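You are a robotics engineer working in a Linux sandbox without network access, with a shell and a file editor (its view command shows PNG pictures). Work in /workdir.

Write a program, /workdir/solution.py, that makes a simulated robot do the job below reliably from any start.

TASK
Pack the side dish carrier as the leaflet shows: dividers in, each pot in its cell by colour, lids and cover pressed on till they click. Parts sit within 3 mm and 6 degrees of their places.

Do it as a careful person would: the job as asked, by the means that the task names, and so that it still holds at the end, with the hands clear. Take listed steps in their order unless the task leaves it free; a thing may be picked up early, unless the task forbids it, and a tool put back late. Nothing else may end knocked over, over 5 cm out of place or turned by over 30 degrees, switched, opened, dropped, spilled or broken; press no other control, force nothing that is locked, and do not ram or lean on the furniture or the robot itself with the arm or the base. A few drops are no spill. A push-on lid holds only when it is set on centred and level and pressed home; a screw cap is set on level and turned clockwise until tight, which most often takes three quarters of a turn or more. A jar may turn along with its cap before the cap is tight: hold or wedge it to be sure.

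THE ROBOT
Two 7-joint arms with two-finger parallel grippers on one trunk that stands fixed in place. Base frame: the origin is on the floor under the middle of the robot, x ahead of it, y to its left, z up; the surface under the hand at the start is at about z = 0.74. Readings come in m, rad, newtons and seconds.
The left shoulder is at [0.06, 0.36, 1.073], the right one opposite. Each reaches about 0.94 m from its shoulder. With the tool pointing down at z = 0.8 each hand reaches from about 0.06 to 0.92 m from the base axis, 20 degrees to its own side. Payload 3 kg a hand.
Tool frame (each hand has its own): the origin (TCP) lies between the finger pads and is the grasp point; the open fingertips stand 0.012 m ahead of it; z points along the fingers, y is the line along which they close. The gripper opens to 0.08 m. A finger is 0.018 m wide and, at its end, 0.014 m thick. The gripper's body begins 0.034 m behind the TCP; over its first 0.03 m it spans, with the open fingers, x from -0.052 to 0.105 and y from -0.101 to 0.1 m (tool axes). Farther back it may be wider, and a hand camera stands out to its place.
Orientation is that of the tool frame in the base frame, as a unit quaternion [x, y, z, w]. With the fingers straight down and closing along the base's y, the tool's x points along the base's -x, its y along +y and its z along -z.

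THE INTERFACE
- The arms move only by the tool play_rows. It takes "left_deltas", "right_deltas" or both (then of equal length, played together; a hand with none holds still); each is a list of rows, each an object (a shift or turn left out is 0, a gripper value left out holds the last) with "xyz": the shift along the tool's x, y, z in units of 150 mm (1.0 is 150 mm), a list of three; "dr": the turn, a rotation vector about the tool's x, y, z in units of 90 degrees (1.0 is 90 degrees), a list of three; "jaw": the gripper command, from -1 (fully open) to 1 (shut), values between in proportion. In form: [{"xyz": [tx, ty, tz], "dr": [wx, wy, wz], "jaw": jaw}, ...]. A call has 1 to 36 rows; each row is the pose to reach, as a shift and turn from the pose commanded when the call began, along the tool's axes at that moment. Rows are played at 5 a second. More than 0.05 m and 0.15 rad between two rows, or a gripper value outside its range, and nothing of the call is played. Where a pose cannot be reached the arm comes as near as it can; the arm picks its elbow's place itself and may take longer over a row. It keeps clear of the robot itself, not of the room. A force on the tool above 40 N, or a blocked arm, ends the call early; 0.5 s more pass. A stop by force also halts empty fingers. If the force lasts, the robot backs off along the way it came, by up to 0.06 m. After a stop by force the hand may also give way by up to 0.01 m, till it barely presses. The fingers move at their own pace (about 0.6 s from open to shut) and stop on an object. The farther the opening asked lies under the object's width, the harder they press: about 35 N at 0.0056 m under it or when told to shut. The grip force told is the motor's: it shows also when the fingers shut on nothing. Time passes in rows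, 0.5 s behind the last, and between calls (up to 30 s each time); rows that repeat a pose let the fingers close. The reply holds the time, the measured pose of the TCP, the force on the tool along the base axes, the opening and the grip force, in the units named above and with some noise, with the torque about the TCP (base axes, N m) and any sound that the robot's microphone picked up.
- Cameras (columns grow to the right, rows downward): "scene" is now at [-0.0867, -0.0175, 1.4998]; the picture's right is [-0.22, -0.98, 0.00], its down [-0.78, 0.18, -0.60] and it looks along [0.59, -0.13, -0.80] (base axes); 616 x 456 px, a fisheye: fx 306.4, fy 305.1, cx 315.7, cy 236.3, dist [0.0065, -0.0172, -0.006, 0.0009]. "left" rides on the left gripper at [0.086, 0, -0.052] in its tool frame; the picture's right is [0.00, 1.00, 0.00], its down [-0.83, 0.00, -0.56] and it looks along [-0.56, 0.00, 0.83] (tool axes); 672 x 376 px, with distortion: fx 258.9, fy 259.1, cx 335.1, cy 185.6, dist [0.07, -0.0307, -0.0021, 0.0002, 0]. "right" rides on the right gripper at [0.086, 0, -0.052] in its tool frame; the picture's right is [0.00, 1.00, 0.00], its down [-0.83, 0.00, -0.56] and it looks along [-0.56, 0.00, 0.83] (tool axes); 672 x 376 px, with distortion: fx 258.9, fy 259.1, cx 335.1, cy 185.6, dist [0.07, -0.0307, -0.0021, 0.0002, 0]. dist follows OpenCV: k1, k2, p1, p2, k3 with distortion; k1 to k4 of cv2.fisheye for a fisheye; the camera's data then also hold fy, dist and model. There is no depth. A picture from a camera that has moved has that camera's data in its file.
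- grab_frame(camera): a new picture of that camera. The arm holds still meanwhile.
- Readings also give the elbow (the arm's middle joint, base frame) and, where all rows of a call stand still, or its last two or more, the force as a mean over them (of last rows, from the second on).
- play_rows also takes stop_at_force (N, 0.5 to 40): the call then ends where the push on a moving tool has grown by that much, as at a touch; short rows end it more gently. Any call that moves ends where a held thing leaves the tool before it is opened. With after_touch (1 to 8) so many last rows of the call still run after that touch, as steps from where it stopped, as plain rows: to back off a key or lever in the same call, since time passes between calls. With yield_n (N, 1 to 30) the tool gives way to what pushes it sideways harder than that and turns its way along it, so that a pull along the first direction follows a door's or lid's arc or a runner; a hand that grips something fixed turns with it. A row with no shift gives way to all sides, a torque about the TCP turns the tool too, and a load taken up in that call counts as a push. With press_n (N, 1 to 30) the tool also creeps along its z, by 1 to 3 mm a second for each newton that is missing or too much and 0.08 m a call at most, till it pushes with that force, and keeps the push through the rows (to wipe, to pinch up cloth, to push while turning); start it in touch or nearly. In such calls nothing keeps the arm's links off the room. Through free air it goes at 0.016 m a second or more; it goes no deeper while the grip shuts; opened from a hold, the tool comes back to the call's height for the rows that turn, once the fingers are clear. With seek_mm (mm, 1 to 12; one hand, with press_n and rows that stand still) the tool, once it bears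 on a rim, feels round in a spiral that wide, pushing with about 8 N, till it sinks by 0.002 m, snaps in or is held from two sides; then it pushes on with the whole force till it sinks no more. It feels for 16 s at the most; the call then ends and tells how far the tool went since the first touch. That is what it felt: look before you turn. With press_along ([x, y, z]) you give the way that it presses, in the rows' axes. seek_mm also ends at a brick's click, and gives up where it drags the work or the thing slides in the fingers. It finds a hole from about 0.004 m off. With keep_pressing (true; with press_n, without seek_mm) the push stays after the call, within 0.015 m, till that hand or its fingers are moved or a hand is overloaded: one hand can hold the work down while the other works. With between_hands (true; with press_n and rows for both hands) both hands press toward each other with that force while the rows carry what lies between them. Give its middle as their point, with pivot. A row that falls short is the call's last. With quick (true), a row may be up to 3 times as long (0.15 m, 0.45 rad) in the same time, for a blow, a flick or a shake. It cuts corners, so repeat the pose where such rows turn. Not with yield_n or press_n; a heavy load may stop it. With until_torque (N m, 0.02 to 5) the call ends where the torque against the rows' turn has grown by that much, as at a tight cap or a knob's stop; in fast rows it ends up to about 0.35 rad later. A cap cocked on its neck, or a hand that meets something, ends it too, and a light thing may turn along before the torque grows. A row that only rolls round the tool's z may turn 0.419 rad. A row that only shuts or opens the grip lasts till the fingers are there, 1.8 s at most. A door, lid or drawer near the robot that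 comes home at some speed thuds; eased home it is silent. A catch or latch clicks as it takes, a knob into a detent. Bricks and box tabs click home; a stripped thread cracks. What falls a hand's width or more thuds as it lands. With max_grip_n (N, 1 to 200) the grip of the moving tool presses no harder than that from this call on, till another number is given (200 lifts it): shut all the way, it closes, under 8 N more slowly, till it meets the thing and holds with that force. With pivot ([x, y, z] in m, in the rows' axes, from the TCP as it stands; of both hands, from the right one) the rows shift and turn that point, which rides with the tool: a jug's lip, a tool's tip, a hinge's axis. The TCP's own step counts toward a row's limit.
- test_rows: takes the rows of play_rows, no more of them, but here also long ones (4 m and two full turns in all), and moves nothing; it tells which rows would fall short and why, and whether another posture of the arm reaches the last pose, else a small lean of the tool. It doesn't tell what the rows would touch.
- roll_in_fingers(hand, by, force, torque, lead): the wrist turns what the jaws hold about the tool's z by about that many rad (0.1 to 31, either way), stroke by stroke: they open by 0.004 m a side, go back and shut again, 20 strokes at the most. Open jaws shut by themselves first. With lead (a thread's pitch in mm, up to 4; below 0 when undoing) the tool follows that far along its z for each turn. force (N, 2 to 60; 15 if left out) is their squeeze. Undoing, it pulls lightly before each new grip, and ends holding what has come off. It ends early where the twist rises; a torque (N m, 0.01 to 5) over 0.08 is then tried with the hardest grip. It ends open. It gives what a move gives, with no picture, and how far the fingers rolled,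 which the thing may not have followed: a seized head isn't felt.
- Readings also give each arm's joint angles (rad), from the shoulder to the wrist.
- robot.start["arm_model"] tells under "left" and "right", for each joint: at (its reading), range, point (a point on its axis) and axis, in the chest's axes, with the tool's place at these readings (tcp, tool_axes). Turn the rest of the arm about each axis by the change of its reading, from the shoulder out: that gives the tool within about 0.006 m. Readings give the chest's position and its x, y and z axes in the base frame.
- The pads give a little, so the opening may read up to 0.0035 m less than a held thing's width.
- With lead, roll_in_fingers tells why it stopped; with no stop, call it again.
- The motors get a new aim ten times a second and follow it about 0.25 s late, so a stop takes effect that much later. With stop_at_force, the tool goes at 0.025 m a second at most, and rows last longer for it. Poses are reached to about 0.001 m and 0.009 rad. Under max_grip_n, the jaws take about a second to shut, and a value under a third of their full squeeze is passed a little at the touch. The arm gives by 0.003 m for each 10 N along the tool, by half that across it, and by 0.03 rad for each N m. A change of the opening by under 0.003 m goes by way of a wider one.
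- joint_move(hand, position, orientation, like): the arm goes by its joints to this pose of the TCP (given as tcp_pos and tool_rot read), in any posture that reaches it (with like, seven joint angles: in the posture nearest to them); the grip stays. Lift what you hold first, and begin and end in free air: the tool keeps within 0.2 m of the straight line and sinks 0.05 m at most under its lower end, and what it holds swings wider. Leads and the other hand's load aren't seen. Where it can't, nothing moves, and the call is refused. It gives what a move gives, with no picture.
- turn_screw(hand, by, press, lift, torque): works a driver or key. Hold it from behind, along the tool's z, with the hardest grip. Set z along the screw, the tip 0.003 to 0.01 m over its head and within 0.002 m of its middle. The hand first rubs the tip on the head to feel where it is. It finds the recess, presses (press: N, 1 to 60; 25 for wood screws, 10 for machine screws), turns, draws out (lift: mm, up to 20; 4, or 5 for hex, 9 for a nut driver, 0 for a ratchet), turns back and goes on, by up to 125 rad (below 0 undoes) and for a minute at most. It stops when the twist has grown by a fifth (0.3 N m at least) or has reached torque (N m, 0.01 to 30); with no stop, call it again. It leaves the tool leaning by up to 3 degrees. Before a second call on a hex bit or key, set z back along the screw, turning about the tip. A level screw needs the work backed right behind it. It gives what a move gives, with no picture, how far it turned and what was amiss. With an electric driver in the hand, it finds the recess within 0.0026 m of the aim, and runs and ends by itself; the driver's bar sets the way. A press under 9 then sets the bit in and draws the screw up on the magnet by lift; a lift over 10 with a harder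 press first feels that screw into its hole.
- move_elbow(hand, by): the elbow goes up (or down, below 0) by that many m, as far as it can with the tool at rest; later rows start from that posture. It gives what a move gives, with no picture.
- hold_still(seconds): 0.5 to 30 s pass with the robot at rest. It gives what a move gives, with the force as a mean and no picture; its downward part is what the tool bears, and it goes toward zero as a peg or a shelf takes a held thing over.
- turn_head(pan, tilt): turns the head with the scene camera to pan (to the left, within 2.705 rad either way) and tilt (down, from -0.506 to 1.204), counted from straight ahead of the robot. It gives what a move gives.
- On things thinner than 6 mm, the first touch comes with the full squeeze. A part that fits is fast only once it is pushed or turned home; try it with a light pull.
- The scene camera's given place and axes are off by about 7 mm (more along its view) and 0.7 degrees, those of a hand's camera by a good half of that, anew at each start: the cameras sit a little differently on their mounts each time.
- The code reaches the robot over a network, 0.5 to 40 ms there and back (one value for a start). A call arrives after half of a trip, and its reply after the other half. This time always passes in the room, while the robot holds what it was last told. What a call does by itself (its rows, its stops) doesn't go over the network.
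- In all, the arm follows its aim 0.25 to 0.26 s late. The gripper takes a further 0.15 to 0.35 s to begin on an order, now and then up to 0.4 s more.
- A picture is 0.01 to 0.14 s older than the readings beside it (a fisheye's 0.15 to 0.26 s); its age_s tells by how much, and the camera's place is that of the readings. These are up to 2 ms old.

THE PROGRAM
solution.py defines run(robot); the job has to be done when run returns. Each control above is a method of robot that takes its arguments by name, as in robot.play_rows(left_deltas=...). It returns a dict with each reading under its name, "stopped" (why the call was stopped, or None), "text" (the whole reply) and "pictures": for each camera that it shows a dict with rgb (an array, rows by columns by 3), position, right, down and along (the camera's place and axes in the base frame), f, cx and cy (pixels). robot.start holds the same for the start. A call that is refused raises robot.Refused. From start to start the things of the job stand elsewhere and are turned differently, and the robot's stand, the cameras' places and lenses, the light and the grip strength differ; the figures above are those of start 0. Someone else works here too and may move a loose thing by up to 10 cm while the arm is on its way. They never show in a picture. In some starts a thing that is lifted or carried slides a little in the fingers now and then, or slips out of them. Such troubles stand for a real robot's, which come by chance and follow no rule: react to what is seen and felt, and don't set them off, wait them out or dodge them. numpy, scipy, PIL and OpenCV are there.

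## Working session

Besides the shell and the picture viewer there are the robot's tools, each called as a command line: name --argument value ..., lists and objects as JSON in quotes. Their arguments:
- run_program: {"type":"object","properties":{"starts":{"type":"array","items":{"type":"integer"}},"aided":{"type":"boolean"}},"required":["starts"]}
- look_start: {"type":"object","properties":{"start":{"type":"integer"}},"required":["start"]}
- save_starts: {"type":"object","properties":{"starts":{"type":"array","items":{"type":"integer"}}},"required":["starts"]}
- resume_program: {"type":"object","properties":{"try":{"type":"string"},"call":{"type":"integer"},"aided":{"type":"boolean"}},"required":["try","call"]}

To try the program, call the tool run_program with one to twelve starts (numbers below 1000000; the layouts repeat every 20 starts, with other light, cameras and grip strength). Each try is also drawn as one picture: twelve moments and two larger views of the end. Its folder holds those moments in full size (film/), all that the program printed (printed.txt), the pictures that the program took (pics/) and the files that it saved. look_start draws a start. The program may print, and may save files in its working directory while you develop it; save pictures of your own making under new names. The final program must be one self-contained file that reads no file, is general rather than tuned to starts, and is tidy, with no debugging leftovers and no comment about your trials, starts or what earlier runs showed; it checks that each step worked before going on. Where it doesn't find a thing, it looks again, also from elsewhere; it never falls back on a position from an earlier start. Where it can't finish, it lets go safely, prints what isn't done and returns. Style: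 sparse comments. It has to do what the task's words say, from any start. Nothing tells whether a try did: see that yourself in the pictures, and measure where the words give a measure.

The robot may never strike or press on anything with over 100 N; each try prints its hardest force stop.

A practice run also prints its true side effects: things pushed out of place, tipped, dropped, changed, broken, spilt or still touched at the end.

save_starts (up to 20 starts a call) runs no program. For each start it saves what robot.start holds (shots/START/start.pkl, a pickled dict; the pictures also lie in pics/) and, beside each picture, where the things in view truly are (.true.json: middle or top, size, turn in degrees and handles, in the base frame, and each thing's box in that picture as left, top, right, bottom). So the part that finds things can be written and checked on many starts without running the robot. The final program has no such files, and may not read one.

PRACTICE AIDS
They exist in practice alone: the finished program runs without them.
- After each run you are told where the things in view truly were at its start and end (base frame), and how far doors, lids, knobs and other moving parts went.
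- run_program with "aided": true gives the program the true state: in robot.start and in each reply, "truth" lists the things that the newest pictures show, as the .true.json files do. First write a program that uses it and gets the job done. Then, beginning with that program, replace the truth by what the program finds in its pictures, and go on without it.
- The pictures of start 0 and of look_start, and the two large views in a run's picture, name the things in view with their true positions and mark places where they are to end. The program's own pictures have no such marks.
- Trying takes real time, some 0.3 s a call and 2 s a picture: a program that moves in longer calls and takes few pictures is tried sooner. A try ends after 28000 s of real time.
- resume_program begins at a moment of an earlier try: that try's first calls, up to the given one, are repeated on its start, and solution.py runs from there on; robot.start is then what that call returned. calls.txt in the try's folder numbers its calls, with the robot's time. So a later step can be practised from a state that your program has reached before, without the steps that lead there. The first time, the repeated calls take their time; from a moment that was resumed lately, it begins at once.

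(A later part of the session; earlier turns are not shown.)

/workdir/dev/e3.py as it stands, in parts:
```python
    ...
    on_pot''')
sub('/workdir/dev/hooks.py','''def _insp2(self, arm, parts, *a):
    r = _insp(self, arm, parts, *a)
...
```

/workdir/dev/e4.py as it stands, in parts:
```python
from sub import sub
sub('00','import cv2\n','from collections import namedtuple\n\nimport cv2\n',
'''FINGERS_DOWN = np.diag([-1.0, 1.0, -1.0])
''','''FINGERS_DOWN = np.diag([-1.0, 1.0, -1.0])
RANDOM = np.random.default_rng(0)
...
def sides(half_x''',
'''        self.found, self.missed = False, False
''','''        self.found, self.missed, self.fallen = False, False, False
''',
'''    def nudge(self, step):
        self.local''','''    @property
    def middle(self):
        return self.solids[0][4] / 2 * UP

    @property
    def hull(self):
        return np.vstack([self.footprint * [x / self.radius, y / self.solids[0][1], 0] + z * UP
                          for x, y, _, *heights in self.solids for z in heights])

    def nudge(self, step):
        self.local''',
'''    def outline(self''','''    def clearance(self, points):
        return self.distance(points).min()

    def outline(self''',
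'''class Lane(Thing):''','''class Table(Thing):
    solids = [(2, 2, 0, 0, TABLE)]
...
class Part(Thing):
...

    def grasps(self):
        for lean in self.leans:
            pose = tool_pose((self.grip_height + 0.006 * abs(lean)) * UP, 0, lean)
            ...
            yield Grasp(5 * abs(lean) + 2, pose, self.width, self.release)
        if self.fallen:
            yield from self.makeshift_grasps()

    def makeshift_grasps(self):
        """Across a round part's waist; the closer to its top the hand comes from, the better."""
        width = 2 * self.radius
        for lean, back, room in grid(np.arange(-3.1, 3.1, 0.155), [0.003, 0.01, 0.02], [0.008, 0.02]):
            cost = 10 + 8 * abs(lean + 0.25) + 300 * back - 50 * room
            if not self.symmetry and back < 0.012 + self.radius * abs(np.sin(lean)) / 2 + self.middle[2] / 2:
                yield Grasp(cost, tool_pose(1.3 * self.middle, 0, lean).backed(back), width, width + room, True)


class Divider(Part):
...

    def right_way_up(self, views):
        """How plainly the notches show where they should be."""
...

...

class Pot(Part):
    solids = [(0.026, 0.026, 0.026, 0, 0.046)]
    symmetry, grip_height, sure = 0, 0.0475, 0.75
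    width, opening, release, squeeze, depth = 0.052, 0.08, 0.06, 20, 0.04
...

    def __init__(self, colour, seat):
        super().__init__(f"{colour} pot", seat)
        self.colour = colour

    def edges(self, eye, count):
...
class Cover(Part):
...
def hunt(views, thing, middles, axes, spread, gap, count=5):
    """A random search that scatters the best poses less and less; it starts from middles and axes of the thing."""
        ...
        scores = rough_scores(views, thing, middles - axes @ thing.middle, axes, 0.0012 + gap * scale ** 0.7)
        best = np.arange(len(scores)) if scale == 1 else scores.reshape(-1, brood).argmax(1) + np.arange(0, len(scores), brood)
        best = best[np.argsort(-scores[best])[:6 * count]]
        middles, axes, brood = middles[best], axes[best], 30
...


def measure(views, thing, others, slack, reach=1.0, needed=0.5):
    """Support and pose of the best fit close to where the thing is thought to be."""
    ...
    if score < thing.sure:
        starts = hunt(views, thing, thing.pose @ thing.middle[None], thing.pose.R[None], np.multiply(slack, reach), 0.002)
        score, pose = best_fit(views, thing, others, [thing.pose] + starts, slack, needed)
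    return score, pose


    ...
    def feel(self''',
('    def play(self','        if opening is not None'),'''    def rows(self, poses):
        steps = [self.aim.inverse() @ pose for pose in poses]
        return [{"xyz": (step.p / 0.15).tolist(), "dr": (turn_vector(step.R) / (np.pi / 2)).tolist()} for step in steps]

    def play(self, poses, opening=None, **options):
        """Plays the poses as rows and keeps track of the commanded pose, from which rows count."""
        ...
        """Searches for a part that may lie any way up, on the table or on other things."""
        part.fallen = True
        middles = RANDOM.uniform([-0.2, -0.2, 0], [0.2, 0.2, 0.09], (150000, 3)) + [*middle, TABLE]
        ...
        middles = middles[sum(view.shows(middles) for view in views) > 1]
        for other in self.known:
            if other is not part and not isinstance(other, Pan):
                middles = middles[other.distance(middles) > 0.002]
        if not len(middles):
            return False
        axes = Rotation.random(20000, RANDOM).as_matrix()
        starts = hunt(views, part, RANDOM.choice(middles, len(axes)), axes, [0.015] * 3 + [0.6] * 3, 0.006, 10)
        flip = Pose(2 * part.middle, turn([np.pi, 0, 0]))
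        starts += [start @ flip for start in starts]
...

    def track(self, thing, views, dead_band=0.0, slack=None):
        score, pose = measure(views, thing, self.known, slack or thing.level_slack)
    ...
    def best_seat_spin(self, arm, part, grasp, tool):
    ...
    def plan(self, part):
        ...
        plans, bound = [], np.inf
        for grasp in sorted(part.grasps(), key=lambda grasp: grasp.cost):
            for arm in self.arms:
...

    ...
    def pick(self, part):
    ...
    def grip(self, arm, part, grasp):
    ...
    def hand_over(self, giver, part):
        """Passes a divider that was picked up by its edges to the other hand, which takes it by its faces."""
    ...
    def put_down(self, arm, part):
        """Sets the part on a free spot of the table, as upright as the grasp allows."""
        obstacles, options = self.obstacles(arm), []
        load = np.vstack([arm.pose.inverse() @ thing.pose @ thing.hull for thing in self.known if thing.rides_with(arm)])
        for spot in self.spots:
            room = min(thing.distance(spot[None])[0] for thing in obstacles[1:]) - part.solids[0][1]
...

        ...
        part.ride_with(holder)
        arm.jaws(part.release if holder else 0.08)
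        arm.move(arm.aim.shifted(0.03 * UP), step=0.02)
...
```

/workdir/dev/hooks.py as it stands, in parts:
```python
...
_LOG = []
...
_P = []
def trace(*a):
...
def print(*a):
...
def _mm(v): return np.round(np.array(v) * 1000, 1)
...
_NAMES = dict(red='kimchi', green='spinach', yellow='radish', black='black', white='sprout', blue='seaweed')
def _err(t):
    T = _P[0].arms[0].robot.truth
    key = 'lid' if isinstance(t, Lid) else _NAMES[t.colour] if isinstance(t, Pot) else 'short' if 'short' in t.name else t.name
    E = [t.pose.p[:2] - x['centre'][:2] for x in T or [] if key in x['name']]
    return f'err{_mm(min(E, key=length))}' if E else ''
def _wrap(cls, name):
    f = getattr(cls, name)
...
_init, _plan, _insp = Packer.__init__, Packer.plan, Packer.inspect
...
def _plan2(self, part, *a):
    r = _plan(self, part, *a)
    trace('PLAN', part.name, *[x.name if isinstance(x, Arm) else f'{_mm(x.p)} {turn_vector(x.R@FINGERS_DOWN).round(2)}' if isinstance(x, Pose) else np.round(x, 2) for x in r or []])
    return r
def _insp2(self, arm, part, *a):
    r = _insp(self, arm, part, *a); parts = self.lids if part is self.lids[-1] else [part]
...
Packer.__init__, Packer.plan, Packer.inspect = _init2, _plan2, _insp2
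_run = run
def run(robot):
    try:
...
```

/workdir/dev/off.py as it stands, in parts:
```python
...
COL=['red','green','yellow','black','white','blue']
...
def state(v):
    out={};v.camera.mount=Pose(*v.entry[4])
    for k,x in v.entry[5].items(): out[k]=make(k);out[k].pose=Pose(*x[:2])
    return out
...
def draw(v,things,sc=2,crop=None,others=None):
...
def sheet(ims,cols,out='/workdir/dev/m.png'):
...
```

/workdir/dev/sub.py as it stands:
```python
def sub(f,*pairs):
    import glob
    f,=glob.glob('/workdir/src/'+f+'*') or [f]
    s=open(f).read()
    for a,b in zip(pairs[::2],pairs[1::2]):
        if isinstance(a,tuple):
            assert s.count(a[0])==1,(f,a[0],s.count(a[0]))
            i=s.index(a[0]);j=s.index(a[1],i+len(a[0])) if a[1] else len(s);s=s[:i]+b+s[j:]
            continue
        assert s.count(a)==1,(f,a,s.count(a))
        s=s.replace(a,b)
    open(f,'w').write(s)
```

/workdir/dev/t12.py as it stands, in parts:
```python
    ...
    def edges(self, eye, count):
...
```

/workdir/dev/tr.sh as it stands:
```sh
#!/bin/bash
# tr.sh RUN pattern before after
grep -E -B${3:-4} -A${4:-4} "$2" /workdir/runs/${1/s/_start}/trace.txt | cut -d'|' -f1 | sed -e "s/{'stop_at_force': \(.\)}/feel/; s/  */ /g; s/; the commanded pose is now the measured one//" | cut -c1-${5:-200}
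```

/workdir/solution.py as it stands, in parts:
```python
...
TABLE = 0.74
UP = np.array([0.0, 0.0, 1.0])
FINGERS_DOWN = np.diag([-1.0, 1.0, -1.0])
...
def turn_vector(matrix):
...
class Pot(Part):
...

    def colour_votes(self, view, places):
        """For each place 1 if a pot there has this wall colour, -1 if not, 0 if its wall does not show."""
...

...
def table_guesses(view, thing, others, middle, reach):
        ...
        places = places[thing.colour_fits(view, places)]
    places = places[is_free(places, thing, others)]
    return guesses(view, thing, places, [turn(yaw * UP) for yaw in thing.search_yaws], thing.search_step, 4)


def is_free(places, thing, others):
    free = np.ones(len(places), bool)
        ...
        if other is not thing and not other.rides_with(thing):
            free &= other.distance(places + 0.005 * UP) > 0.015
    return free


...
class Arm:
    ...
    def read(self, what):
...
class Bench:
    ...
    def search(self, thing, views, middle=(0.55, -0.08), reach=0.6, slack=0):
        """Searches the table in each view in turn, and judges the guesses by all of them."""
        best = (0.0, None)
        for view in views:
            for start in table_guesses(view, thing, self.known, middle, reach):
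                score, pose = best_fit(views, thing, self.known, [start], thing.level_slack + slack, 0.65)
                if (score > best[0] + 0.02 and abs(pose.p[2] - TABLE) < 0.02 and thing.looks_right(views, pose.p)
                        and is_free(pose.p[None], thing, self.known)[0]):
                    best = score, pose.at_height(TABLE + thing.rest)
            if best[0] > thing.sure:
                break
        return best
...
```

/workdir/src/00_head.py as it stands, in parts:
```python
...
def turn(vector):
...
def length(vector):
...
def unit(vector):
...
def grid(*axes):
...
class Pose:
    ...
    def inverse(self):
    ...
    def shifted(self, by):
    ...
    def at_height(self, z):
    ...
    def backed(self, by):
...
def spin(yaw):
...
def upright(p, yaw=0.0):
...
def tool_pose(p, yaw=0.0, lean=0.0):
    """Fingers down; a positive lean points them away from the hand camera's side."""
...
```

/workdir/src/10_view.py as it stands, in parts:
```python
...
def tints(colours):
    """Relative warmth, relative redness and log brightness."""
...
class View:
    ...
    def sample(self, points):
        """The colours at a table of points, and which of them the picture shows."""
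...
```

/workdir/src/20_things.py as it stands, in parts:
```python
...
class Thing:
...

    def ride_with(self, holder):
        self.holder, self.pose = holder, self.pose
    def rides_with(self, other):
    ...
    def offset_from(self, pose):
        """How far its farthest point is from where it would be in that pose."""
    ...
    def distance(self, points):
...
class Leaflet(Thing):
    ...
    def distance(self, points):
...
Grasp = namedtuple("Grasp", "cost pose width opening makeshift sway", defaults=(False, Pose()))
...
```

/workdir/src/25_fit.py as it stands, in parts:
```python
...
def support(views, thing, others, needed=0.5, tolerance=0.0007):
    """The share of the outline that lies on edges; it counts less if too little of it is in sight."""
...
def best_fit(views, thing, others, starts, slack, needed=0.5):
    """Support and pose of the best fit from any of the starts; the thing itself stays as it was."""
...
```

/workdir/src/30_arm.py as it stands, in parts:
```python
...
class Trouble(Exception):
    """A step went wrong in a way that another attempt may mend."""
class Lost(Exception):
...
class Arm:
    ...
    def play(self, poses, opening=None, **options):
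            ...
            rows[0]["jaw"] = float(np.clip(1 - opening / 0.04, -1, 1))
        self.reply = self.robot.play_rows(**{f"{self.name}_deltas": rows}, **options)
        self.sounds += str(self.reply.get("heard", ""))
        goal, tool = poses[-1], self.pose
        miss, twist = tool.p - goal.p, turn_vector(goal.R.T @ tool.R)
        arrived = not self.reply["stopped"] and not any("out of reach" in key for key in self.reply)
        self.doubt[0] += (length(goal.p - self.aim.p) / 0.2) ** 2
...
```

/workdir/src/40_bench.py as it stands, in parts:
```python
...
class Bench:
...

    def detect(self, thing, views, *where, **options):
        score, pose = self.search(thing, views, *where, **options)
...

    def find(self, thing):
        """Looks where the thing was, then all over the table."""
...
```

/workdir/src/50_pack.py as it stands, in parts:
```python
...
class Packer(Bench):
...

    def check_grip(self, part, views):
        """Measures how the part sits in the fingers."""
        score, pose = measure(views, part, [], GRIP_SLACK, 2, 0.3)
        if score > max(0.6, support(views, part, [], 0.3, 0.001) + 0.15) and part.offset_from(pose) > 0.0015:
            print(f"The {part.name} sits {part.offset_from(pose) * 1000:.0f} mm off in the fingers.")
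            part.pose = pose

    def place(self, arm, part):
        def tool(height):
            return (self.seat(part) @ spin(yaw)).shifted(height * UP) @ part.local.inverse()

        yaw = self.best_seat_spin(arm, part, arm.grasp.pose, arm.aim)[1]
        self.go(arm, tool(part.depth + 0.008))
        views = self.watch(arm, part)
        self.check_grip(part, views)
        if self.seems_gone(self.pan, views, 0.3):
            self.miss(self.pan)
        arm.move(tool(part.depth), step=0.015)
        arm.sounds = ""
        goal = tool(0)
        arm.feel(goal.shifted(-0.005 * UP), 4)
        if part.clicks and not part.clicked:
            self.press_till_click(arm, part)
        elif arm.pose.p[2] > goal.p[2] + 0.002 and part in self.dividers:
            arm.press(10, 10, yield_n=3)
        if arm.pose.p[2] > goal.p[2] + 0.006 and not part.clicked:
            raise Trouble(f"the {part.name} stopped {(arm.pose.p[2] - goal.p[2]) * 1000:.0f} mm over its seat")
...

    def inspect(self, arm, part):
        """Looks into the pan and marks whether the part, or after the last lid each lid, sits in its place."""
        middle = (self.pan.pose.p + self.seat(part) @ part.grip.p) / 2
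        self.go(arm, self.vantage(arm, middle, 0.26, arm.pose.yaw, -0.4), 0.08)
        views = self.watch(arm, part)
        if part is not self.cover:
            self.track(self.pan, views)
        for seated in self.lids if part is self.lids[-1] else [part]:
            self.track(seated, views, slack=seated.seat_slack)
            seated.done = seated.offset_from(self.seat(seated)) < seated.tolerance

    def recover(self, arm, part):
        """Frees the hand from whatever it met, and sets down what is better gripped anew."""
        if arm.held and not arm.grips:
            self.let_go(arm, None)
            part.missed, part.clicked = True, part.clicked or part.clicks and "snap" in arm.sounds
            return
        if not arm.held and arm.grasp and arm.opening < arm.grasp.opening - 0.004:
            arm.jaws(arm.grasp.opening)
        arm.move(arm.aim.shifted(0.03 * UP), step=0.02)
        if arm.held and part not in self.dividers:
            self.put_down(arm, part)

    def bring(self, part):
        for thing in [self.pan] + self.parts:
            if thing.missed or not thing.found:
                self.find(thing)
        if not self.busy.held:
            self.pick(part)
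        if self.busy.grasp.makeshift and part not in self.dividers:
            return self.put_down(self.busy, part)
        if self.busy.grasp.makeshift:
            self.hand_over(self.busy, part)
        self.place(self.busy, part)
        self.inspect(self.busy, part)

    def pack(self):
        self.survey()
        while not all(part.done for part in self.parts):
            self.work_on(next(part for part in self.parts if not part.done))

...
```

```bash
cd /workdir/dev && cp -r ../src /tmp/src_before_e5 && cat > e5.py <<'EOF'
from sub import sub
sub('20',
'''        self.found, self.missed, self.fallen = False, False, False
''','''        self.found, self.missed, self.fallen = False, True, False
''',
'''    def ride_with(self, holder):''','''    def found_at(self, pose):
        self.pose, self.found, self.missed = pose, True, False

    def ride_with(self, holder):''',
'''    def clearance(self, points):
        x, y, z = (self.pose.inverse() @ points).T
        inside = np.min([0.1 - abs(x), 0.066 - abs(y), z - self.floor], 0)
        return np.maximum(self.distance(points), inside).min()
''','''    def room_inside(self, points):
        x, y, z = (self.pose.inverse() @ points).T
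        return np.min([0.1 - abs(x), 0.066 - abs(y), z - self.floor], 0)

    def clearance(self, points):
        return np.maximum(self.distance(points), self.room_inside(points)).min()
''',
('''    def right_way_up(self, views):''','''    def grasps(self):'''),
'''    def notch_contrast(self, views, pose):
        places = grid(*self.notches)[:, None] + grid(np.linspace(-0.006, 0.006, 13), [0], [0])
        samples = (view.sample(pose @ places) for view in views)
        return sum((np.ptp(colours[..., 2], axis=1) * shown.all(1)).mean() for colours, shown in samples)

    def right_way_up(self, views, pose):
        return max(pose, pose @ self.flip, key=lambda pose: self.notch_contrast(views, pose))

''',
('''        if self.fallen:
            for side, shift''','''

class Pot('''),
'''
    def makeshift_grasps(self):
        """By its two long edges."""
        for side, shift, lean, room in grid([-1, 1], [0.04, self.radius - 0.012], [0, -0.3, 0.3], [0.008, 0.018]):
            face = Pose(self.middle + [shift, 0, 0], turn([side * np.pi / 2, 0, 0]))
            pose = (face @ tool_pose([0, 0, 0], np.pi, lean)).backed(0.013 + 0.01 * abs(lean))
            yield Grasp(10 + 20 * shift + 9 * abs(lean) - 100 * room, pose, self.height, self.height + room, True)
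''',
'''        if self.fallen:
            yield from self.makeshift_grasps()
''','',
'''    def grasps(self):
        for lean in self.leans:''','''    @property
    def flip(self):
        return Pose(2 * self.middle, turn([np.pi, 0, 0]))

    def right_way_up(self, views, pose):
        return pose

    def grasps(self):
        for lean in self.leans:''',
'''        self.colour = colour
''','''        self.colour, self.sure = colour, 0.65 if colour == "black" else 0.75
''',
'''    symmetry, grip_height, sure = 0, 0.0475, 0.75''','''    symmetry, grip_height = 0, 0.0475''',
)
sub('25',
'''        best = np.arange(len(scores)) if scale == 1 else scores.reshape(-1, brood).argmax(1) + np.arange(0, len(scores), brood)
''','''        family = 1 if scale == 1 else brood
        best = scores.reshape(-1, family).argmax(1) + np.arange(0, len(scores), family)
''',
'''        starts = hunt(views, thing, thing.pose @ thing.middle[None], thing.pose.R[None], np.multiply(slack, reach), 0.002)
''','''        spread = np.multiply(slack, reach)
        starts = hunt(views, thing, thing.pose @ thing.middle[None], thing.pose.R[None], spread, 0.002)
''')
sub('40',
('''    def detect(self, thing''','''        part.fallen = True'''),
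'''    def detect(self, thing, views, *where, doubt=0.2, **options):
        score, pose = self.search(thing, views, *where, **options)
        if score > thing.sure - doubt:
            thing.found_at(pose)
        return not thing.missed

    def search_fallen(self, part, views, middle):
        """The pose of a part that may lie any way up, on the table or on other things."""
''',
'''        if not len(middles):
            return False
''','''        if not len(middles):
            return None
''',
('''        flip = Pose(2 * part.middle''','''    def track('''),
'''        starts = [start @ flip for start in starts for flip in (Pose(), part.flip)]
        score, pose = best_fit(views, part, self.known, starts, [0.01] * 3 + [0.2] * 3, 1.2)
        return part.right_way_up(views, pose) if score > part.sure - 0.15 else None

''',
('''    def find(self, thing):''',None),
'''    def look_around(self, arm, place):
        self.use(arm)
        yaws = arm.bearing(place) + arm.side * np.array([1.0, -0.5, -2.0])
        yaws = yaws[::1 if (arm.unwrapped_yaw(arm.aim) - yaws[1]) * arm.side > 0 else -1]
        return [self.look(arm, [*place, TABLE + 0.02], 0.29, yaw, -0.1) for yaw in yaws]

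    def find(self, thing):
        """Looks where the thing was, then all over the table."""
        thing.ride_with(None)
        places = [(self.busy, thing.pose.p[:2])] * thing.found + [(self.arms[y > 0], (x, y)) for x, y in SEARCH_SPOTS]
        for arm, place in places:
            views, thing.fallen = self.look_around(arm, place), False
            if self.detect(thing, views, doubt=0.07):
                return
            pose = isinstance(thing, Part) and self.search_fallen(thing, views, place)
            if pose and length(pose.p[:2] - place) > 0.09:
                pose = self.search_fallen(thing, self.look_around(arm, pose.p[:2]), pose.p[:2])
            if pose:
                return thing.found_at(pose)
        raise Lost(f"the {thing.name} is nowhere to be seen")
''')
sub('50',
'''        for grasp in sorted(part.grasps(), key=lambda grasp: grasp.cost):''',
'''        grasps = [*part.grasps(), *(part.makeshift_grasps() if part.fallen else ())]
        for grasp in sorted(grasps, key=lambda grasp: grasp.cost):''',
'''        load = np.vstack([arm.pose.inverse() @ thing.pose @ thing.hull for thing in self.known if thing.rides_with(arm)])
''','''        load = [thing.pose @ thing.hull for thing in self.known if thing.rides_with(arm)]
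        load = arm.pose.inverse() @ np.vstack(load)
''',
('''    def check_grip(self, part, views):''','''        arm.move(tool(part.depth), step=0.015)'''),
'''    def check_grip(self, part, views):
        """Measures how the part sits in the fingers; tells whether the pictures leave no doubt."""
        before = support(views, part, [], 0.3, 0.001)
        score, pose = measure(views, part, [], GRIP_SLACK, 2, 0.3)
        if score > max(0.48, before + 0.15) and part.offset_from(pose) > 0.0015:
            print(f"The {part.name} sits {part.offset_from(pose) * 1000:.0f} mm off in the fingers.")
            part.pose = pose
            return False
        return before > 0.55

    def place(self, arm, part):
        def tool(height):
            return (self.seat(part) @ spin(yaw)).shifted(height * UP) @ part.local.inverse()

        yaw = self.best_seat_spin(arm, part, arm.grasp.pose, arm.aim)[1]
        for height in (0.008, 0.05):
            self.go(arm, tool(part.depth + height))
            views = self.watch(arm, part)
            if self.seems_gone(self.pan, views, 0.3):
                self.miss(self.pan)
            if self.check_grip(part, views) or not part.needs_watching:
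                break
''',
'''            arm.press(10, 10, yield_n=3)
''','''            arm.press(10, 10, **({"yield_n": 3} if part.attempts % 3 < 2 else {"seek_mm": 4}))
''',
'''        arm.jaws(part.release if holder else 0.08)''','''        arm.jaws(part.release if holder else arm.grasp.opening)''',
('''    def inspect(self, arm, part):''',None),
'''    def inspect(self, arm, part):
        """Looks into the pan and marks whether the part, or after the last lid each lid, sits in its place."""
        middle = (self.pan.pose.p + self.seat(part) @ part.grip.p) / 2
        yaw = arm.pose.yaw + RANDOM.uniform(-1, 1) * bool(part.attempts and not part.needs_watching)
        self.go(arm, self.vantage(arm, middle, 0.26, yaw, -0.4), 0.08)
        views = self.watch(arm, part)
        if part is not self.cover:
            self.track(self.pan, views)
        for seated in self.lids if part is self.lids[-1] else [part]:
            self.track(seated, views, slack=seated.seat_slack)
            seated.done = self.is_seated(seated)

    def is_seated(self, part, margin=0.0):
        return part.clicked == part.clicks and part.offset_from(self.seat(part)) < part.tolerance + margin

    def find(self, thing):
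        super().find(thing)
        inside = thing.fallen and self.pan.room_inside(thing.pose @ thing.middle) > 0
        if thing.fallen and thing.pose.tilt < 0.07:
            pose, thing.fallen = upright(thing.pose.p, thing.pose.yaw), False
            seat_height = self.seat(thing).p[2]
            thing.pose = pose.at_height(seat_height) if inside and abs(pose.p[2] - seat_height) < 0.004 else pose
        thing.ride_with(self.pan if inside else None)

    def recover(self, arm):
        """Frees the hand from whatever it met, and sets down what is better gripped anew."""
        part = arm.held
        for pot in self.pots if part else []:
            pot.done &= pot.holder is not self.pan
        if part and not arm.grips:
            part.missed, part.clicked = True, part.clicked or part.clicks and "snap" in arm.sounds
            return self.let_go(arm, None)
        if not part and arm.grasp and arm.opening < arm.grasp.opening - 0.004:
            arm.jaws(arm.grasp.opening)
        arm.move(arm.aim.shifted(0.03 * UP), step=0.02)
        if part and part not in self.dividers and not self.pan.missed:
            self.put_down(arm, part)

    def bring(self, part):
        carrier = part.holder if part.holder in self.arms else None
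        for thing in [self.pan] + self.parts:
            if thing.missed:
                self.find(thing)
        if carrier:
            self.use(carrier)
            if part.needs_watching and not carrier.grasp.makeshift:
                self.post_watcher(carrier, part)
        else:
            if self.is_seated(part, 0.002):
                self.inspect(self.busy, part)
            if part.done:
                return
            self.pick(part)
        if self.busy.grasp.makeshift and part not in self.dividers:
            return self.put_down(self.busy, part)
        if self.busy.grasp.makeshift:
            self.hand_over(self.busy, part)
        self.place(self.busy, part)
        self.inspect(self.busy, part)

    def pack(self):
        self.survey()
        in_trouble = False
        while not all(part.done for part in self.parts):
            try:
                if in_trouble:
                    self.recover(self.busy)
                in_trouble = False
                part = min(self.parts, key=lambda part: (part.holder not in self.arms, part.done))
                self.bring(part)
            except Trouble as trouble:
                print(f"Trying again: {trouble}.")
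                in_trouble = True
            part.attempts += not part.done
            if part.attempts > 12:
                raise Lost(f"the {part.name} would not go into its place")

    def retire(self, arm):
        """Sets down what the hand still holds, if need be where it is, and takes the hand out of the way."""
        if arm.held:
            with suppress(Trouble, Lost):
                self.put_down(arm, arm.held)
        with suppress(Trouble):
            if arm.held:
                arm.feel(arm.aim.at_height(TABLE), 3)
                self.let_go(arm, None)
        with suppress(Trouble):
            self.park(arm)


def run(robot):
    packer = Packer(robot)
    try:
        packer.pack()
    except (Lost, Trouble) as reason:
        print(f"Giving up: {reason}.")
    for arm in (packer.busy, packer.other(packer.busy)):
        packer.retire(arm)
    left = ", ".join(part.name for part in packer.parts if not part.done)
    print(f"Not in place: {left}." if left else "The carrier is packed.")
''')
sub('00','from collections import namedtuple\n','from collections import namedtuple\nfrom contextlib import suppress\n')
sub('30','''        self.reply = self.robot.play_rows(**{f"{self.name}_deltas": rows}, **options)
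''','''        try:
            self.reply = self.robot.play_rows(**{f"{self.name}_deltas": rows}, **options)
        except self.robot.Refused as refusal:
            raise Trouble(f"a move was refused ({refusal})")
''')
EOF
python e5.py && cat t12.py t11.py | head -70; ./tr.sh 011s4 'picture' 0 0 | tail -22 | tr '\n' ' '; ./tr.sh 011s7 'left the tool' 0 14 120
```

```text
from t11 import *
import collections
D=[]
for run in sorted(glob.glob('../runs/01[01]_*')):
    run=run.split('/')[-1]
    if run=='010_start2':continue
    n=collections.Counter()
    for x in potviews(run,COL):
        n[x[1].name,x[3]]+=1
        if n[x[1].name,x[3]]<=2: D.append(x)
def variant(inner,foot_on=True,near_on=False,rim=.0258,cue2=None):
    def edges(self, eye, count):
        foot, low, high, cue = 0.0229, 0.001, 0.0458, cue2 or POT_CUES[self.colour]
        near = np.arctan2(eye[:, 1], eye[:, 0])
        half = np.arccos(np.clip((foot + (rim - foot) * eye[:, 2] / high) / (length(eye[:, :2]) + 1e-9), -1, 1))
        if near_on!=2: yield arc(rim, high, near + np.pi, np.pi - half, 3 * count, cue)
        if foot_on: yield arc(foot, low, near, half, count, cue, half > 0.5)
        if inner: yield arc(inner,high,near,np.pi,3*count,FROM_DARK)
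        for out in (spokes(near + half), spokes(near - half)):
            yield bar(foot * out + low * UP, rim * out + high * UP, out, count // 2, cue, half > 1)
    return edges
def bench(name,e,cols):
    Pot.edges=e;rng=np.random.default_rng(0);E=collections.defaultdict(list)
    for v,t,S,k in D:
        if t.colour not in cols: continue
        p0=t.pose
        if k=='held': s,p=best_fit([v],t,[],[p0],GRIP_SLACK,.3)
        else: s,p=best_fit([v],t,S,[p0.shifted([*rng.normal(0,.001,2),0])],t.level_slack)
        E[t.colour,k].append((length((p@(.015*UP)-p0@(.015*UP))[:2])*1000,s))
    for c in cols:
        print(f'{name:14}{c:7}',*[f'{k} n{len(a)} rms {np.sqrt((a[:,0]**2).mean()):.2f} max {a[:,0].max():.1f} s {a[:,1].mean():.2f}/{a[:,1].min():.2f} |' for k in('table','held','pan') for a in [np.array(E[c,k])]])
if __name__=='__main__':
    bench('base',variant(0),COL)
    bench('inner.0243',variant(.0243),COL)
    for r in(.0238,.0243): bench(f'nofoot{r}',variant(r,False),['black']);bench(f'innerOnly{r}',variant(r,False,2),['black'])
from off import *
NM=dict(red='kimchi', green='spinach', yellow='radish', black='black', white='sprout', blue='seaweed')
import re
def potviews(run,col):
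    """views in which a pot was measured, with its true pose"""
    V=load(run)[0];last=None
    for l in open(f'../runs/{run}/trace.txt'):
        m=re.search(r'picture (\d+)',l)
        if m: last=int(m[1])
        m=re.match(r'(track|check_grip) (\w+) pot',l)
        if m and m[2] in col:
            v=V[last];S=state(v);t=S[m[2]+' pot'];T=[x for x in v.entry[6] if NM[m[2]] in x['name']]
            if not T: continue
            kind='held' if m[1]=='check_grip' else 'pan' if v.entry[5][t.name][2] else 'table'
            t.pose=Pose(np.array(T[0]['centre'])-t.pose.R@(0.023*UP),t.pose.R)
            yield v,t,list(S.values()),kind
if __name__=='__main__':
  ims=[]
  for run,c in(('011_start10','black'),('011_start1','black'),('011_start2','black'),('011_start8','white')):
    for v,t,S,k in list(potviews(run,[c]))[:3]:
        d=length(v.pose.p-t.pose.p-.02*UP);sc=d/.057
        ims.append(cv2.resize(draw(v,[t],sc,(t.pose@(.026*UP),320/sc,320/sc),S),(220,220),interpolation=cv2.INTER_AREA))
  sheet(ims,6)
--  #227 picture 73 left --  #230 picture 74 right --  #232 picture 75 right --  #234 picture 76 right --  #236 picture 77 right --  #239 picture 78 left --  #241 picture 79 left --  #244 picture 80 right --  #246 picture 81 right --  #249 picture 82 left --  #251 picture 83 left  #167 t274.2 r n12 [ 0.5745 -0.069 0.8383] y0.12 e[-0.7 -0.1 -1.2] [ -2 -1 -629] F[-0.2, 0.1, 0.7] w0.0113 stopped in ro
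PRINT Trying again: the right arm did not arrive (stopped in row 8 (right hand): the held thing left the tool).
 #168 t276.0 r n2 [ 0.5743 -0.069 0.8382] y0.13 e[-0.2 -0. -0.1] [0 0 6] F[0.8, 0.0, -0.1] w0.0599 
 #169 t277.3 r n4 [ 0.5739 -0.0697 0.8686] y0.13 e[-0.5 -0.7 0.4] [0 0 3] F[0.0, -0.8, 0.7] w0.0599 
 #170 t278.9 r n5 [ 0.4863 -0.0711 0.9671] y0.02 e[-0.4 -0.7 1.5] [-2 2 5] F[-1.1, 0.7, 0.2] w0.08 
 #171 picture 54 right
 #172 t281.9 r n12 [ 0.5536 -0.1537 0.9652] y1.32 e[ 1.2 0.5 -0.4] [2 2 1] F[0.3, 0.3, 0.9] w0.08 
 #173 picture 55 right
detect black pot False 0.55->0.55 at [ 0.5747 -0.0691 0.74 ] y0.124 moved 0.0 err[-0.3 -0.1] 0s
detect black pot False 0.55->0.55 at [ 0.5747 -0.0691 0.74 ] y0.124 moved 0.0 err[-0.3 -0.1] 0s
 #174 t285.1 r n12 [ 0.4627 -0.1169 0.9642] y-0.04 e[ 0.6 -0.8 -1.4] [ 1 -2 0] F[0.9, -0.3, -0.3] w0.08 
 #175 picture 56 right
 #176 t288.1 r n12 [ 0.5227 -0.2038 0.9666] y1.25 e[-0. -0.1 1. ] [ 1 0 -3] F[0.2, 0.4, 0.8] w0.08 
 #177 picture 57 right
detect black pot False 0.55->0.55 at [ 0.5747 -0.0691 0.74 ] y0.124 moved 0.0 err[-0.3 -0.1] 0s
detect black pot False 0.55->0.55 at [ 0.5747 -0.0691 0.74 ] y0.124 moved 0.0 err[-0.3 -0.1] 0s
```

```bash
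cd /workdir/dev && ./tr.sh 011s4 'left the tool' 0 14 60 | grep picture | tr '\n' ' '; cat > t15.py <<'EOF'
from off import *
ims=[]
for run,idx,name in (('011_start7',[54,55,56],'black pot'),('011_start4',[int(a) for a in sys.argv[1:]],'blue pot')):
    V=load(run)[0];vs=[V[i] for i in idx];S=state(vs[0]);t=S[name]
    B=Bench.__new__(Bench);B.things=list(S.values())
    tr=[x for x in vs[0].entry[6] if ('black' if 'black' in name else 'seaweed') in x['name']];print(tr)
    for k in range(3):
        t0=time.time();p0=t.pose;p=B.search_fallen(t,vs,t.pose.p[:2])
        if p: t.pose=p;print(p@t.middle*1000,np.degrees(p.tilt),support(vs,t,B.known,1.2),time.time()-t0)
        else: print(None,time.time()-t0)
        if k==2: ims+=[draw(v,[t],2,(t.pose@t.middle,130,110),B.known) for v in vs]
        t.pose=p0
sheet(ims,3)
EOF
```

```text
 #190 picture 57 left  #192 picture 58 left  #195 picture 59 right  #197 picture 60 right 
```

```bash
cd /workdir/dev && python t15.py 57 58 59
```

```text
[{'name': 'black bean pot', 'centre': [0.575, -0.069, 0.767], 'size': [0.052, 0.052, 0.046], 'yaw': 95.0, 'tilt': 0, 'foot_top_z': [0.744, 0.79]}]
[575.11 -68.94 765.98] 2.7315974055220975 0.8098222588208962 2.9460601806640625
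[578.05 -67.24 768.81] 163.6131591419369 0.8617021276595744 2.9778389930725098
[574.73 -69.1  766.41] 2.819105857373595 0.8311030769990349 2.8592426776885986
[{'name': 'seaweed pot', 'centre': [0.446, 0.198, 0.765], 'size': [0.052, 0.052, 0.046], 'yaw': -12.0, 'tilt': 85, 'foot_top_z': [0.73, 0.8]}]
[445.76 198.39 765.09] 80.57956068654254 0.8121321471419166 2.792569398880005
[446.03 197.83 764.37] 82.69078117084008 0.8612160788625762 2.7439167499542236
[445.93 198.07 764.58] 81.57841180015158 0.8605695575658446 2.599618911743164
```

View /workdir/dev/m.png

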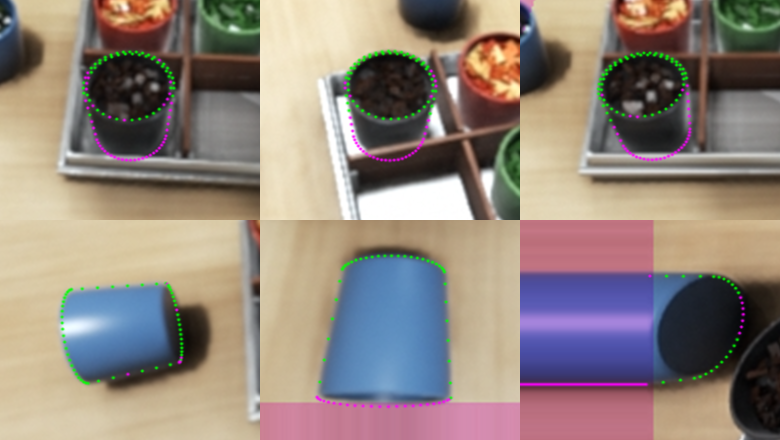

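```bash
cd /workdir/dev && cat > t16.py <<'EOF'
from off import *
import collections
R=collections.defaultdict(list)
def rough(v,P):
    c,s=v.sample(P.reshape(7,7,3));return np.median(abs(np.diff(tints(c)[...,2],2))) if s.all() else None
for n in (1,2,3,4,5,7,8,10):
    V=load(f'011_start{n}')[0];S=state(V[13]);state(V[14]);state(V[15]);state(V[16])
    for i in range(13):
        v=V[i]
        for c in COL:
            t=S[c+' pot'];e=t.pose.inverse()@v.pose.p-t.middle
            if length(e)>.4: continue
            g=np.linspace(-.011,.011,7)
            if unit(e)[2]>.5: R[c,'top'].append(rough(v,t.pose@grid(g,g,[.046])))
            if unit(e)[2]<.85: a=np.arctan2(e[1],e[0]);R[c,'wall'].append(rough(v,t.pose@spin(a)@grid([.024],g,g+.023)))
for k,a in sorted(R.items()):
    a=[x for x in a if x is not None];print(k,len(a),np.percentile(a,[0,10,50,90,100])*1000)
EOF
python t16.py
```

```text
('black', 'top') 29 [ 86.91 103.21 174.12 240.98 286.96]
('black', 'wall') 20 [ 7.35  8.52 12.02 15.5  16.96]
('blue', 'top') 41 [ 53.47  69.5  126.   188.45 243.45]
('blue', 'wall') 33 [ 3.36  6.42  9.06 12.52 17.61]
('green', 'top') 35 [ 59.66  83.57 134.88 211.39 239.47]
('green', 'wall') 40 [ 3.79  5.33  7.54 10.66 14.71]
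('red', 'top') 13 [29.49 38.07 71.45 94.15 97.04]
('red', 'wall') 7 [ 7.67  8.25  9.31 10.02 10.34]
('white', 'top') 2 [19.3  20.41 24.86 29.31 30.43]
('white', 'wall') 1 [4.62 4.62 4.62 4.62 4.62]
('yellow', 'top') 17 [ 22.7   23.55  36.7   73.9  102.83]
('yellow', 'wall') 15 [ 5.54  6.02  7.81 12.54 19.25]
```

```bash
cd /workdir/dev && cat > e6.py <<'EOF'
from sub import sub
sub('20',
'''    def right_way_up(self, views, pose):
        return pose
''','''    def markings(self, view, pose):
        """Up to 1 if the view shows what tells its top from its bottom where it should be, down to -1 if not."""
        return 0
''',
('''    def notch_contrast(self''','''    def grasps(self):'''),
'''    def markings(self, view, pose):
        def gaps(pose):
            colours, shown = view.sample(pose @ (grid(*self.notches)[:, None] + grid(across, [0], [0])))
            return 3 + (np.ptp(colours[..., 2], axis=1) * shown.all(1)).mean()

        across = np.linspace(-0.006, 0.006, 13)
        return np.tanh(np.log(gaps(pose) / gaps(pose @ self.flip)))

''',
'''    def colour_votes(self, view, places):''','''    def markings(self, view, pose):
        """The food is mottled, the bottom plain."""
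        facing, across = unit(pose.inverse() @ view.pose.p - self.middle)[2], np.linspace(-0.011, 0.011, 7)
        colours, shown = view.sample(pose @ grid(across, across, [0.046 * (facing > 0)]).reshape(7, 7, 3))
        mottling = np.median(abs(np.diff(tints(colours)[..., 2], 2)))
        return facing * np.tanh(np.log(mottling / 0.018 + 0.01)) * (shown.all() and abs(facing) > 0.3)

    def colour_votes(self, view, places):''')
sub('40',
('''        starts = [start @ flip for''','''    def track('''),
'''        best = (0.0, None)
        for start in [start @ flip for start in starts for flip in (Pose(), part.flip)]:
            score, pose = best_fit(views, part, self.known, [start], [0.01] * 3 + [0.2] * 3, 1.2)
            if score > part.sure - 0.17 and is_free(pose @ part.middle[None], part, others, 0.001)[0]:
                score += 0.08 * (pose.tilt < 0.12) + 0.2 * np.mean([part.markings(view, pose) for view in views])
                best = (score, pose) if score > best[0] else best
        return best[1]

''',
('''        for other in self.known:
            if other is not part and not isinstance(other, Pan):''','''        if not len(middles):'''),
'''        others = [other for other in self.known if not isinstance(other, Pan)]
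        middles = middles[is_free(middles, part, others, 0.001)]
''',
'is_free(pose.p[None], thing, self.known)[0]','is_free(pose.p[None] + 0.005 * UP, thing, self.known)[0]')
sub('25','places = places[is_free(places, thing, others)]','places = places[is_free(places + 0.005 * UP, thing, others)]',
'def is_free(places, thing, others):','def is_free(places, thing, others, room=0.015):',
'other.distance(places + 0.005 * UP) > 0.015','other.distance(places) > room')
sub('50',
'''        if thing.fallen and thing.pose.tilt < 0.07:
            pose, thing.fallen = upright(thing.pose.p, thing.pose.yaw), False
''','''        if thing.fallen and thing.pose.tilt * thing.radius < 0.003:
            pose, thing.fallen = upright(thing.pose @ thing.grip.p, thing.pose.yaw) @ thing.grip.inverse(), False
''')
sub('/workdir/dev/hooks.py',
('''    trace('PLAN', part.name''','''def _insp2'''),
'''    g = r[1]
    trace('PLAN', part.name, r[0].name, f'cost {g.cost:.1f} {_mm(g.pose.p)} {turn_vector(g.pose.R@FINGERS_DOWN).round(2)} open {g.opening:.3f} makeshift {g.makeshift} yaw {r[2]:.2f} {_time.process_time()-t0:.0f}s')
    return r
''',
'''    r = _plan(self, part, *a)''','''    t0 = _time.process_time(); r = _plan(self, part, *a)''',
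'''def _err(t):
    T = _P[0].arms[0].robot.truth
    key = 'lid' if isinstance(t, Lid) else _NAMES[t.colour] if isinstance(t, Pot) else 'short' if 'short' in t.name else t.name
    E = [t.pose.p[:2] - x['centre'][:2] for x in T or [] if key in x['name']]
    return f'err{_mm(min(E, key=length))}' if E else \'\'
''','''def _true(t):
    key = 'lid' if isinstance(t, Lid) else _NAMES[t.colour] if isinstance(t, Pot) else 'short' if 'short' in t.name else t.name
    return sorted([x for x in _P[0].arms[0].robot.truth or [] if key in x['name']], key=lambda x: length(t.pose @ t.middle - x['centre']))
def _err(t):
    return ''.join(f"err{_mm(t.pose @ (t.solids[-1][4] / 2 * UP) - x['centre'])} tilt {np.degrees(t.pose.tilt):.0f}/{x.get('tilt')}" for x in _true(t)[:1])
''',
'''_run = run
''','''_sf = Bench.search_fallen
def _sf2(self, part, views, middle):
    t0, p0 = _time.process_time(), part.pose
    r = _sf(self, part, views, middle)
    if r: part.pose = r
    trace(f'FALLEN {part.name} {bool(r)} pics {[v.index for v in views]} s {support(views, part, self.known, 1.2):.2f} at {part.pose @ part.middle} {_err(part)} {_time.process_time()-t0:.0f}s')
    for v in views: _LOG[v.index][5][part.name] = (part.pose.p, part.pose.R, 'fallen')
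    part.pose = p0
    return r
Bench.search_fallen = _sf2
_reaches = Arm.reaches
def _reaches2(self, *g):
    r = _reaches(self, *g)
    if not r: trace('  no reach', g[-1].p, g[-1].R[:, 2])
    return r
Arm.reaches = _reaches2
_run = run
''')
EOF
python e6.py; cat > inject.py <<'EOF'

# ---- fault injection
_R = [None]; _ARMED = [False]; _HIT = set()
_place, _play3, _pack, _survey = Packer.place, Arm.play, Packer.pack, Packer.survey
def _place2(self, arm, part):
    _ARMED[0] = part not in _HIT and _R[0].random() < _CHANCE.get(type(part).__name__, 0)
    _HIT.add(part)
    return _place(self, arm, part)
def _play4(self, poses, opening=None, **o):
    if _ARMED[0] and self.held:
        _ARMED[0] = False
        k = int(_R[0].integers(0, max(1, len(poses) - 3))); poses = poses[:k + 4]
        rows = self.rows(poses); rows[k]['jaw'] = float(1 - (self.held.width + 0.007) / 0.04)
        self.rows = lambda p: rows
        trace('INJECT', self.held.name, 'row', k, poses[k].p)
        _play3(self, poses); del self.rows
        self.jaws(0)
        return False
    return _play3(self, poses, opening, **o)
def _pack2(self):
    _R[0] = np.random.default_rng(int(self.arms[0].robot.start['pictures']['left']['rgb'].sum()))
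    _survey(self); Packer.survey = lambda s: None
    self.parts = self.parts[:_UPTO]
    for _ in range(4):
        try:
            return _pack(self)
        except Lost as e:
            part = next((p for p in self.parts if p.name in str(e)), None) or next(p for p in self.parts if not p.done)
            print('SKIP', part.name, e)
            self.retire(self.busy); self.parts.remove(part)
Packer.place, Arm.play, Packer.pack = _place2, _play4, _pack2
SEARCH_SPOTS = SEARCH_SPOTS[:2]
EOF
sed -i "s/    for k,x in v.entry\[5\].items(): out\[k\]=make(k);out\[k\].pose=Pose(\*x\[:2\])/&;out[k].fallen=x[2]=='fallen'/" off.py
cat > build.sh <<'EOF'
#!/bin/bash
cd /workdir
if [ -z "$1" ]; then cat src/*.py dev/hooks.py > solution.py; elif [ "$1" = final ]; then cat src/*.py > solution.py; else (cat src/*.py dev/hooks.py dev/inject.py; echo "_CHANCE, _UPTO = $1") > solution.py; fi
python -c "exec(open('/workdir/solution.py').read())" && wc -l solution.py
EOF
chmod +x build.sh; python t15.py 57 58 59; ./build.sh
```

```text
[{'name': 'black bean pot', 'centre': [0.575, -0.069, 0.767], 'size': [0.052, 0.052, 0.046], 'yaw': 95.0, 'tilt': 0, 'foot_top_z': [0.744, 0.79]}]
[574.51 -69.63 766.68] 3.4694451753058977 0.8461043554941815 3.2712161540985107
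[574.4  -69.43 766.8 ] 3.1916768589380324 0.849080606568091 3.4092631340026855
[574.48 -69.43 766.74] 3.2259738932334097 0.8301829435139237 3.193430185317993
[{'name': 'seaweed pot', 'centre': [0.446, 0.198, 0.765], 'size': [0.052, 0.052, 0.046], 'yaw': -12.0, 'tilt': 85, 'foot_top_z': [0.73, 0.8]}]
[446.   197.8  764.46] 82.91046335476587 0.8376083018954984 2.717156171798706
[446.06 197.85 764.34] 82.68786341234785 0.8615511426361276 2.6566359996795654
[446.08 197.9  764.3 ] 82.66335663918244 0.8650693256480287 2.743663787841797
1503 solution.py
```

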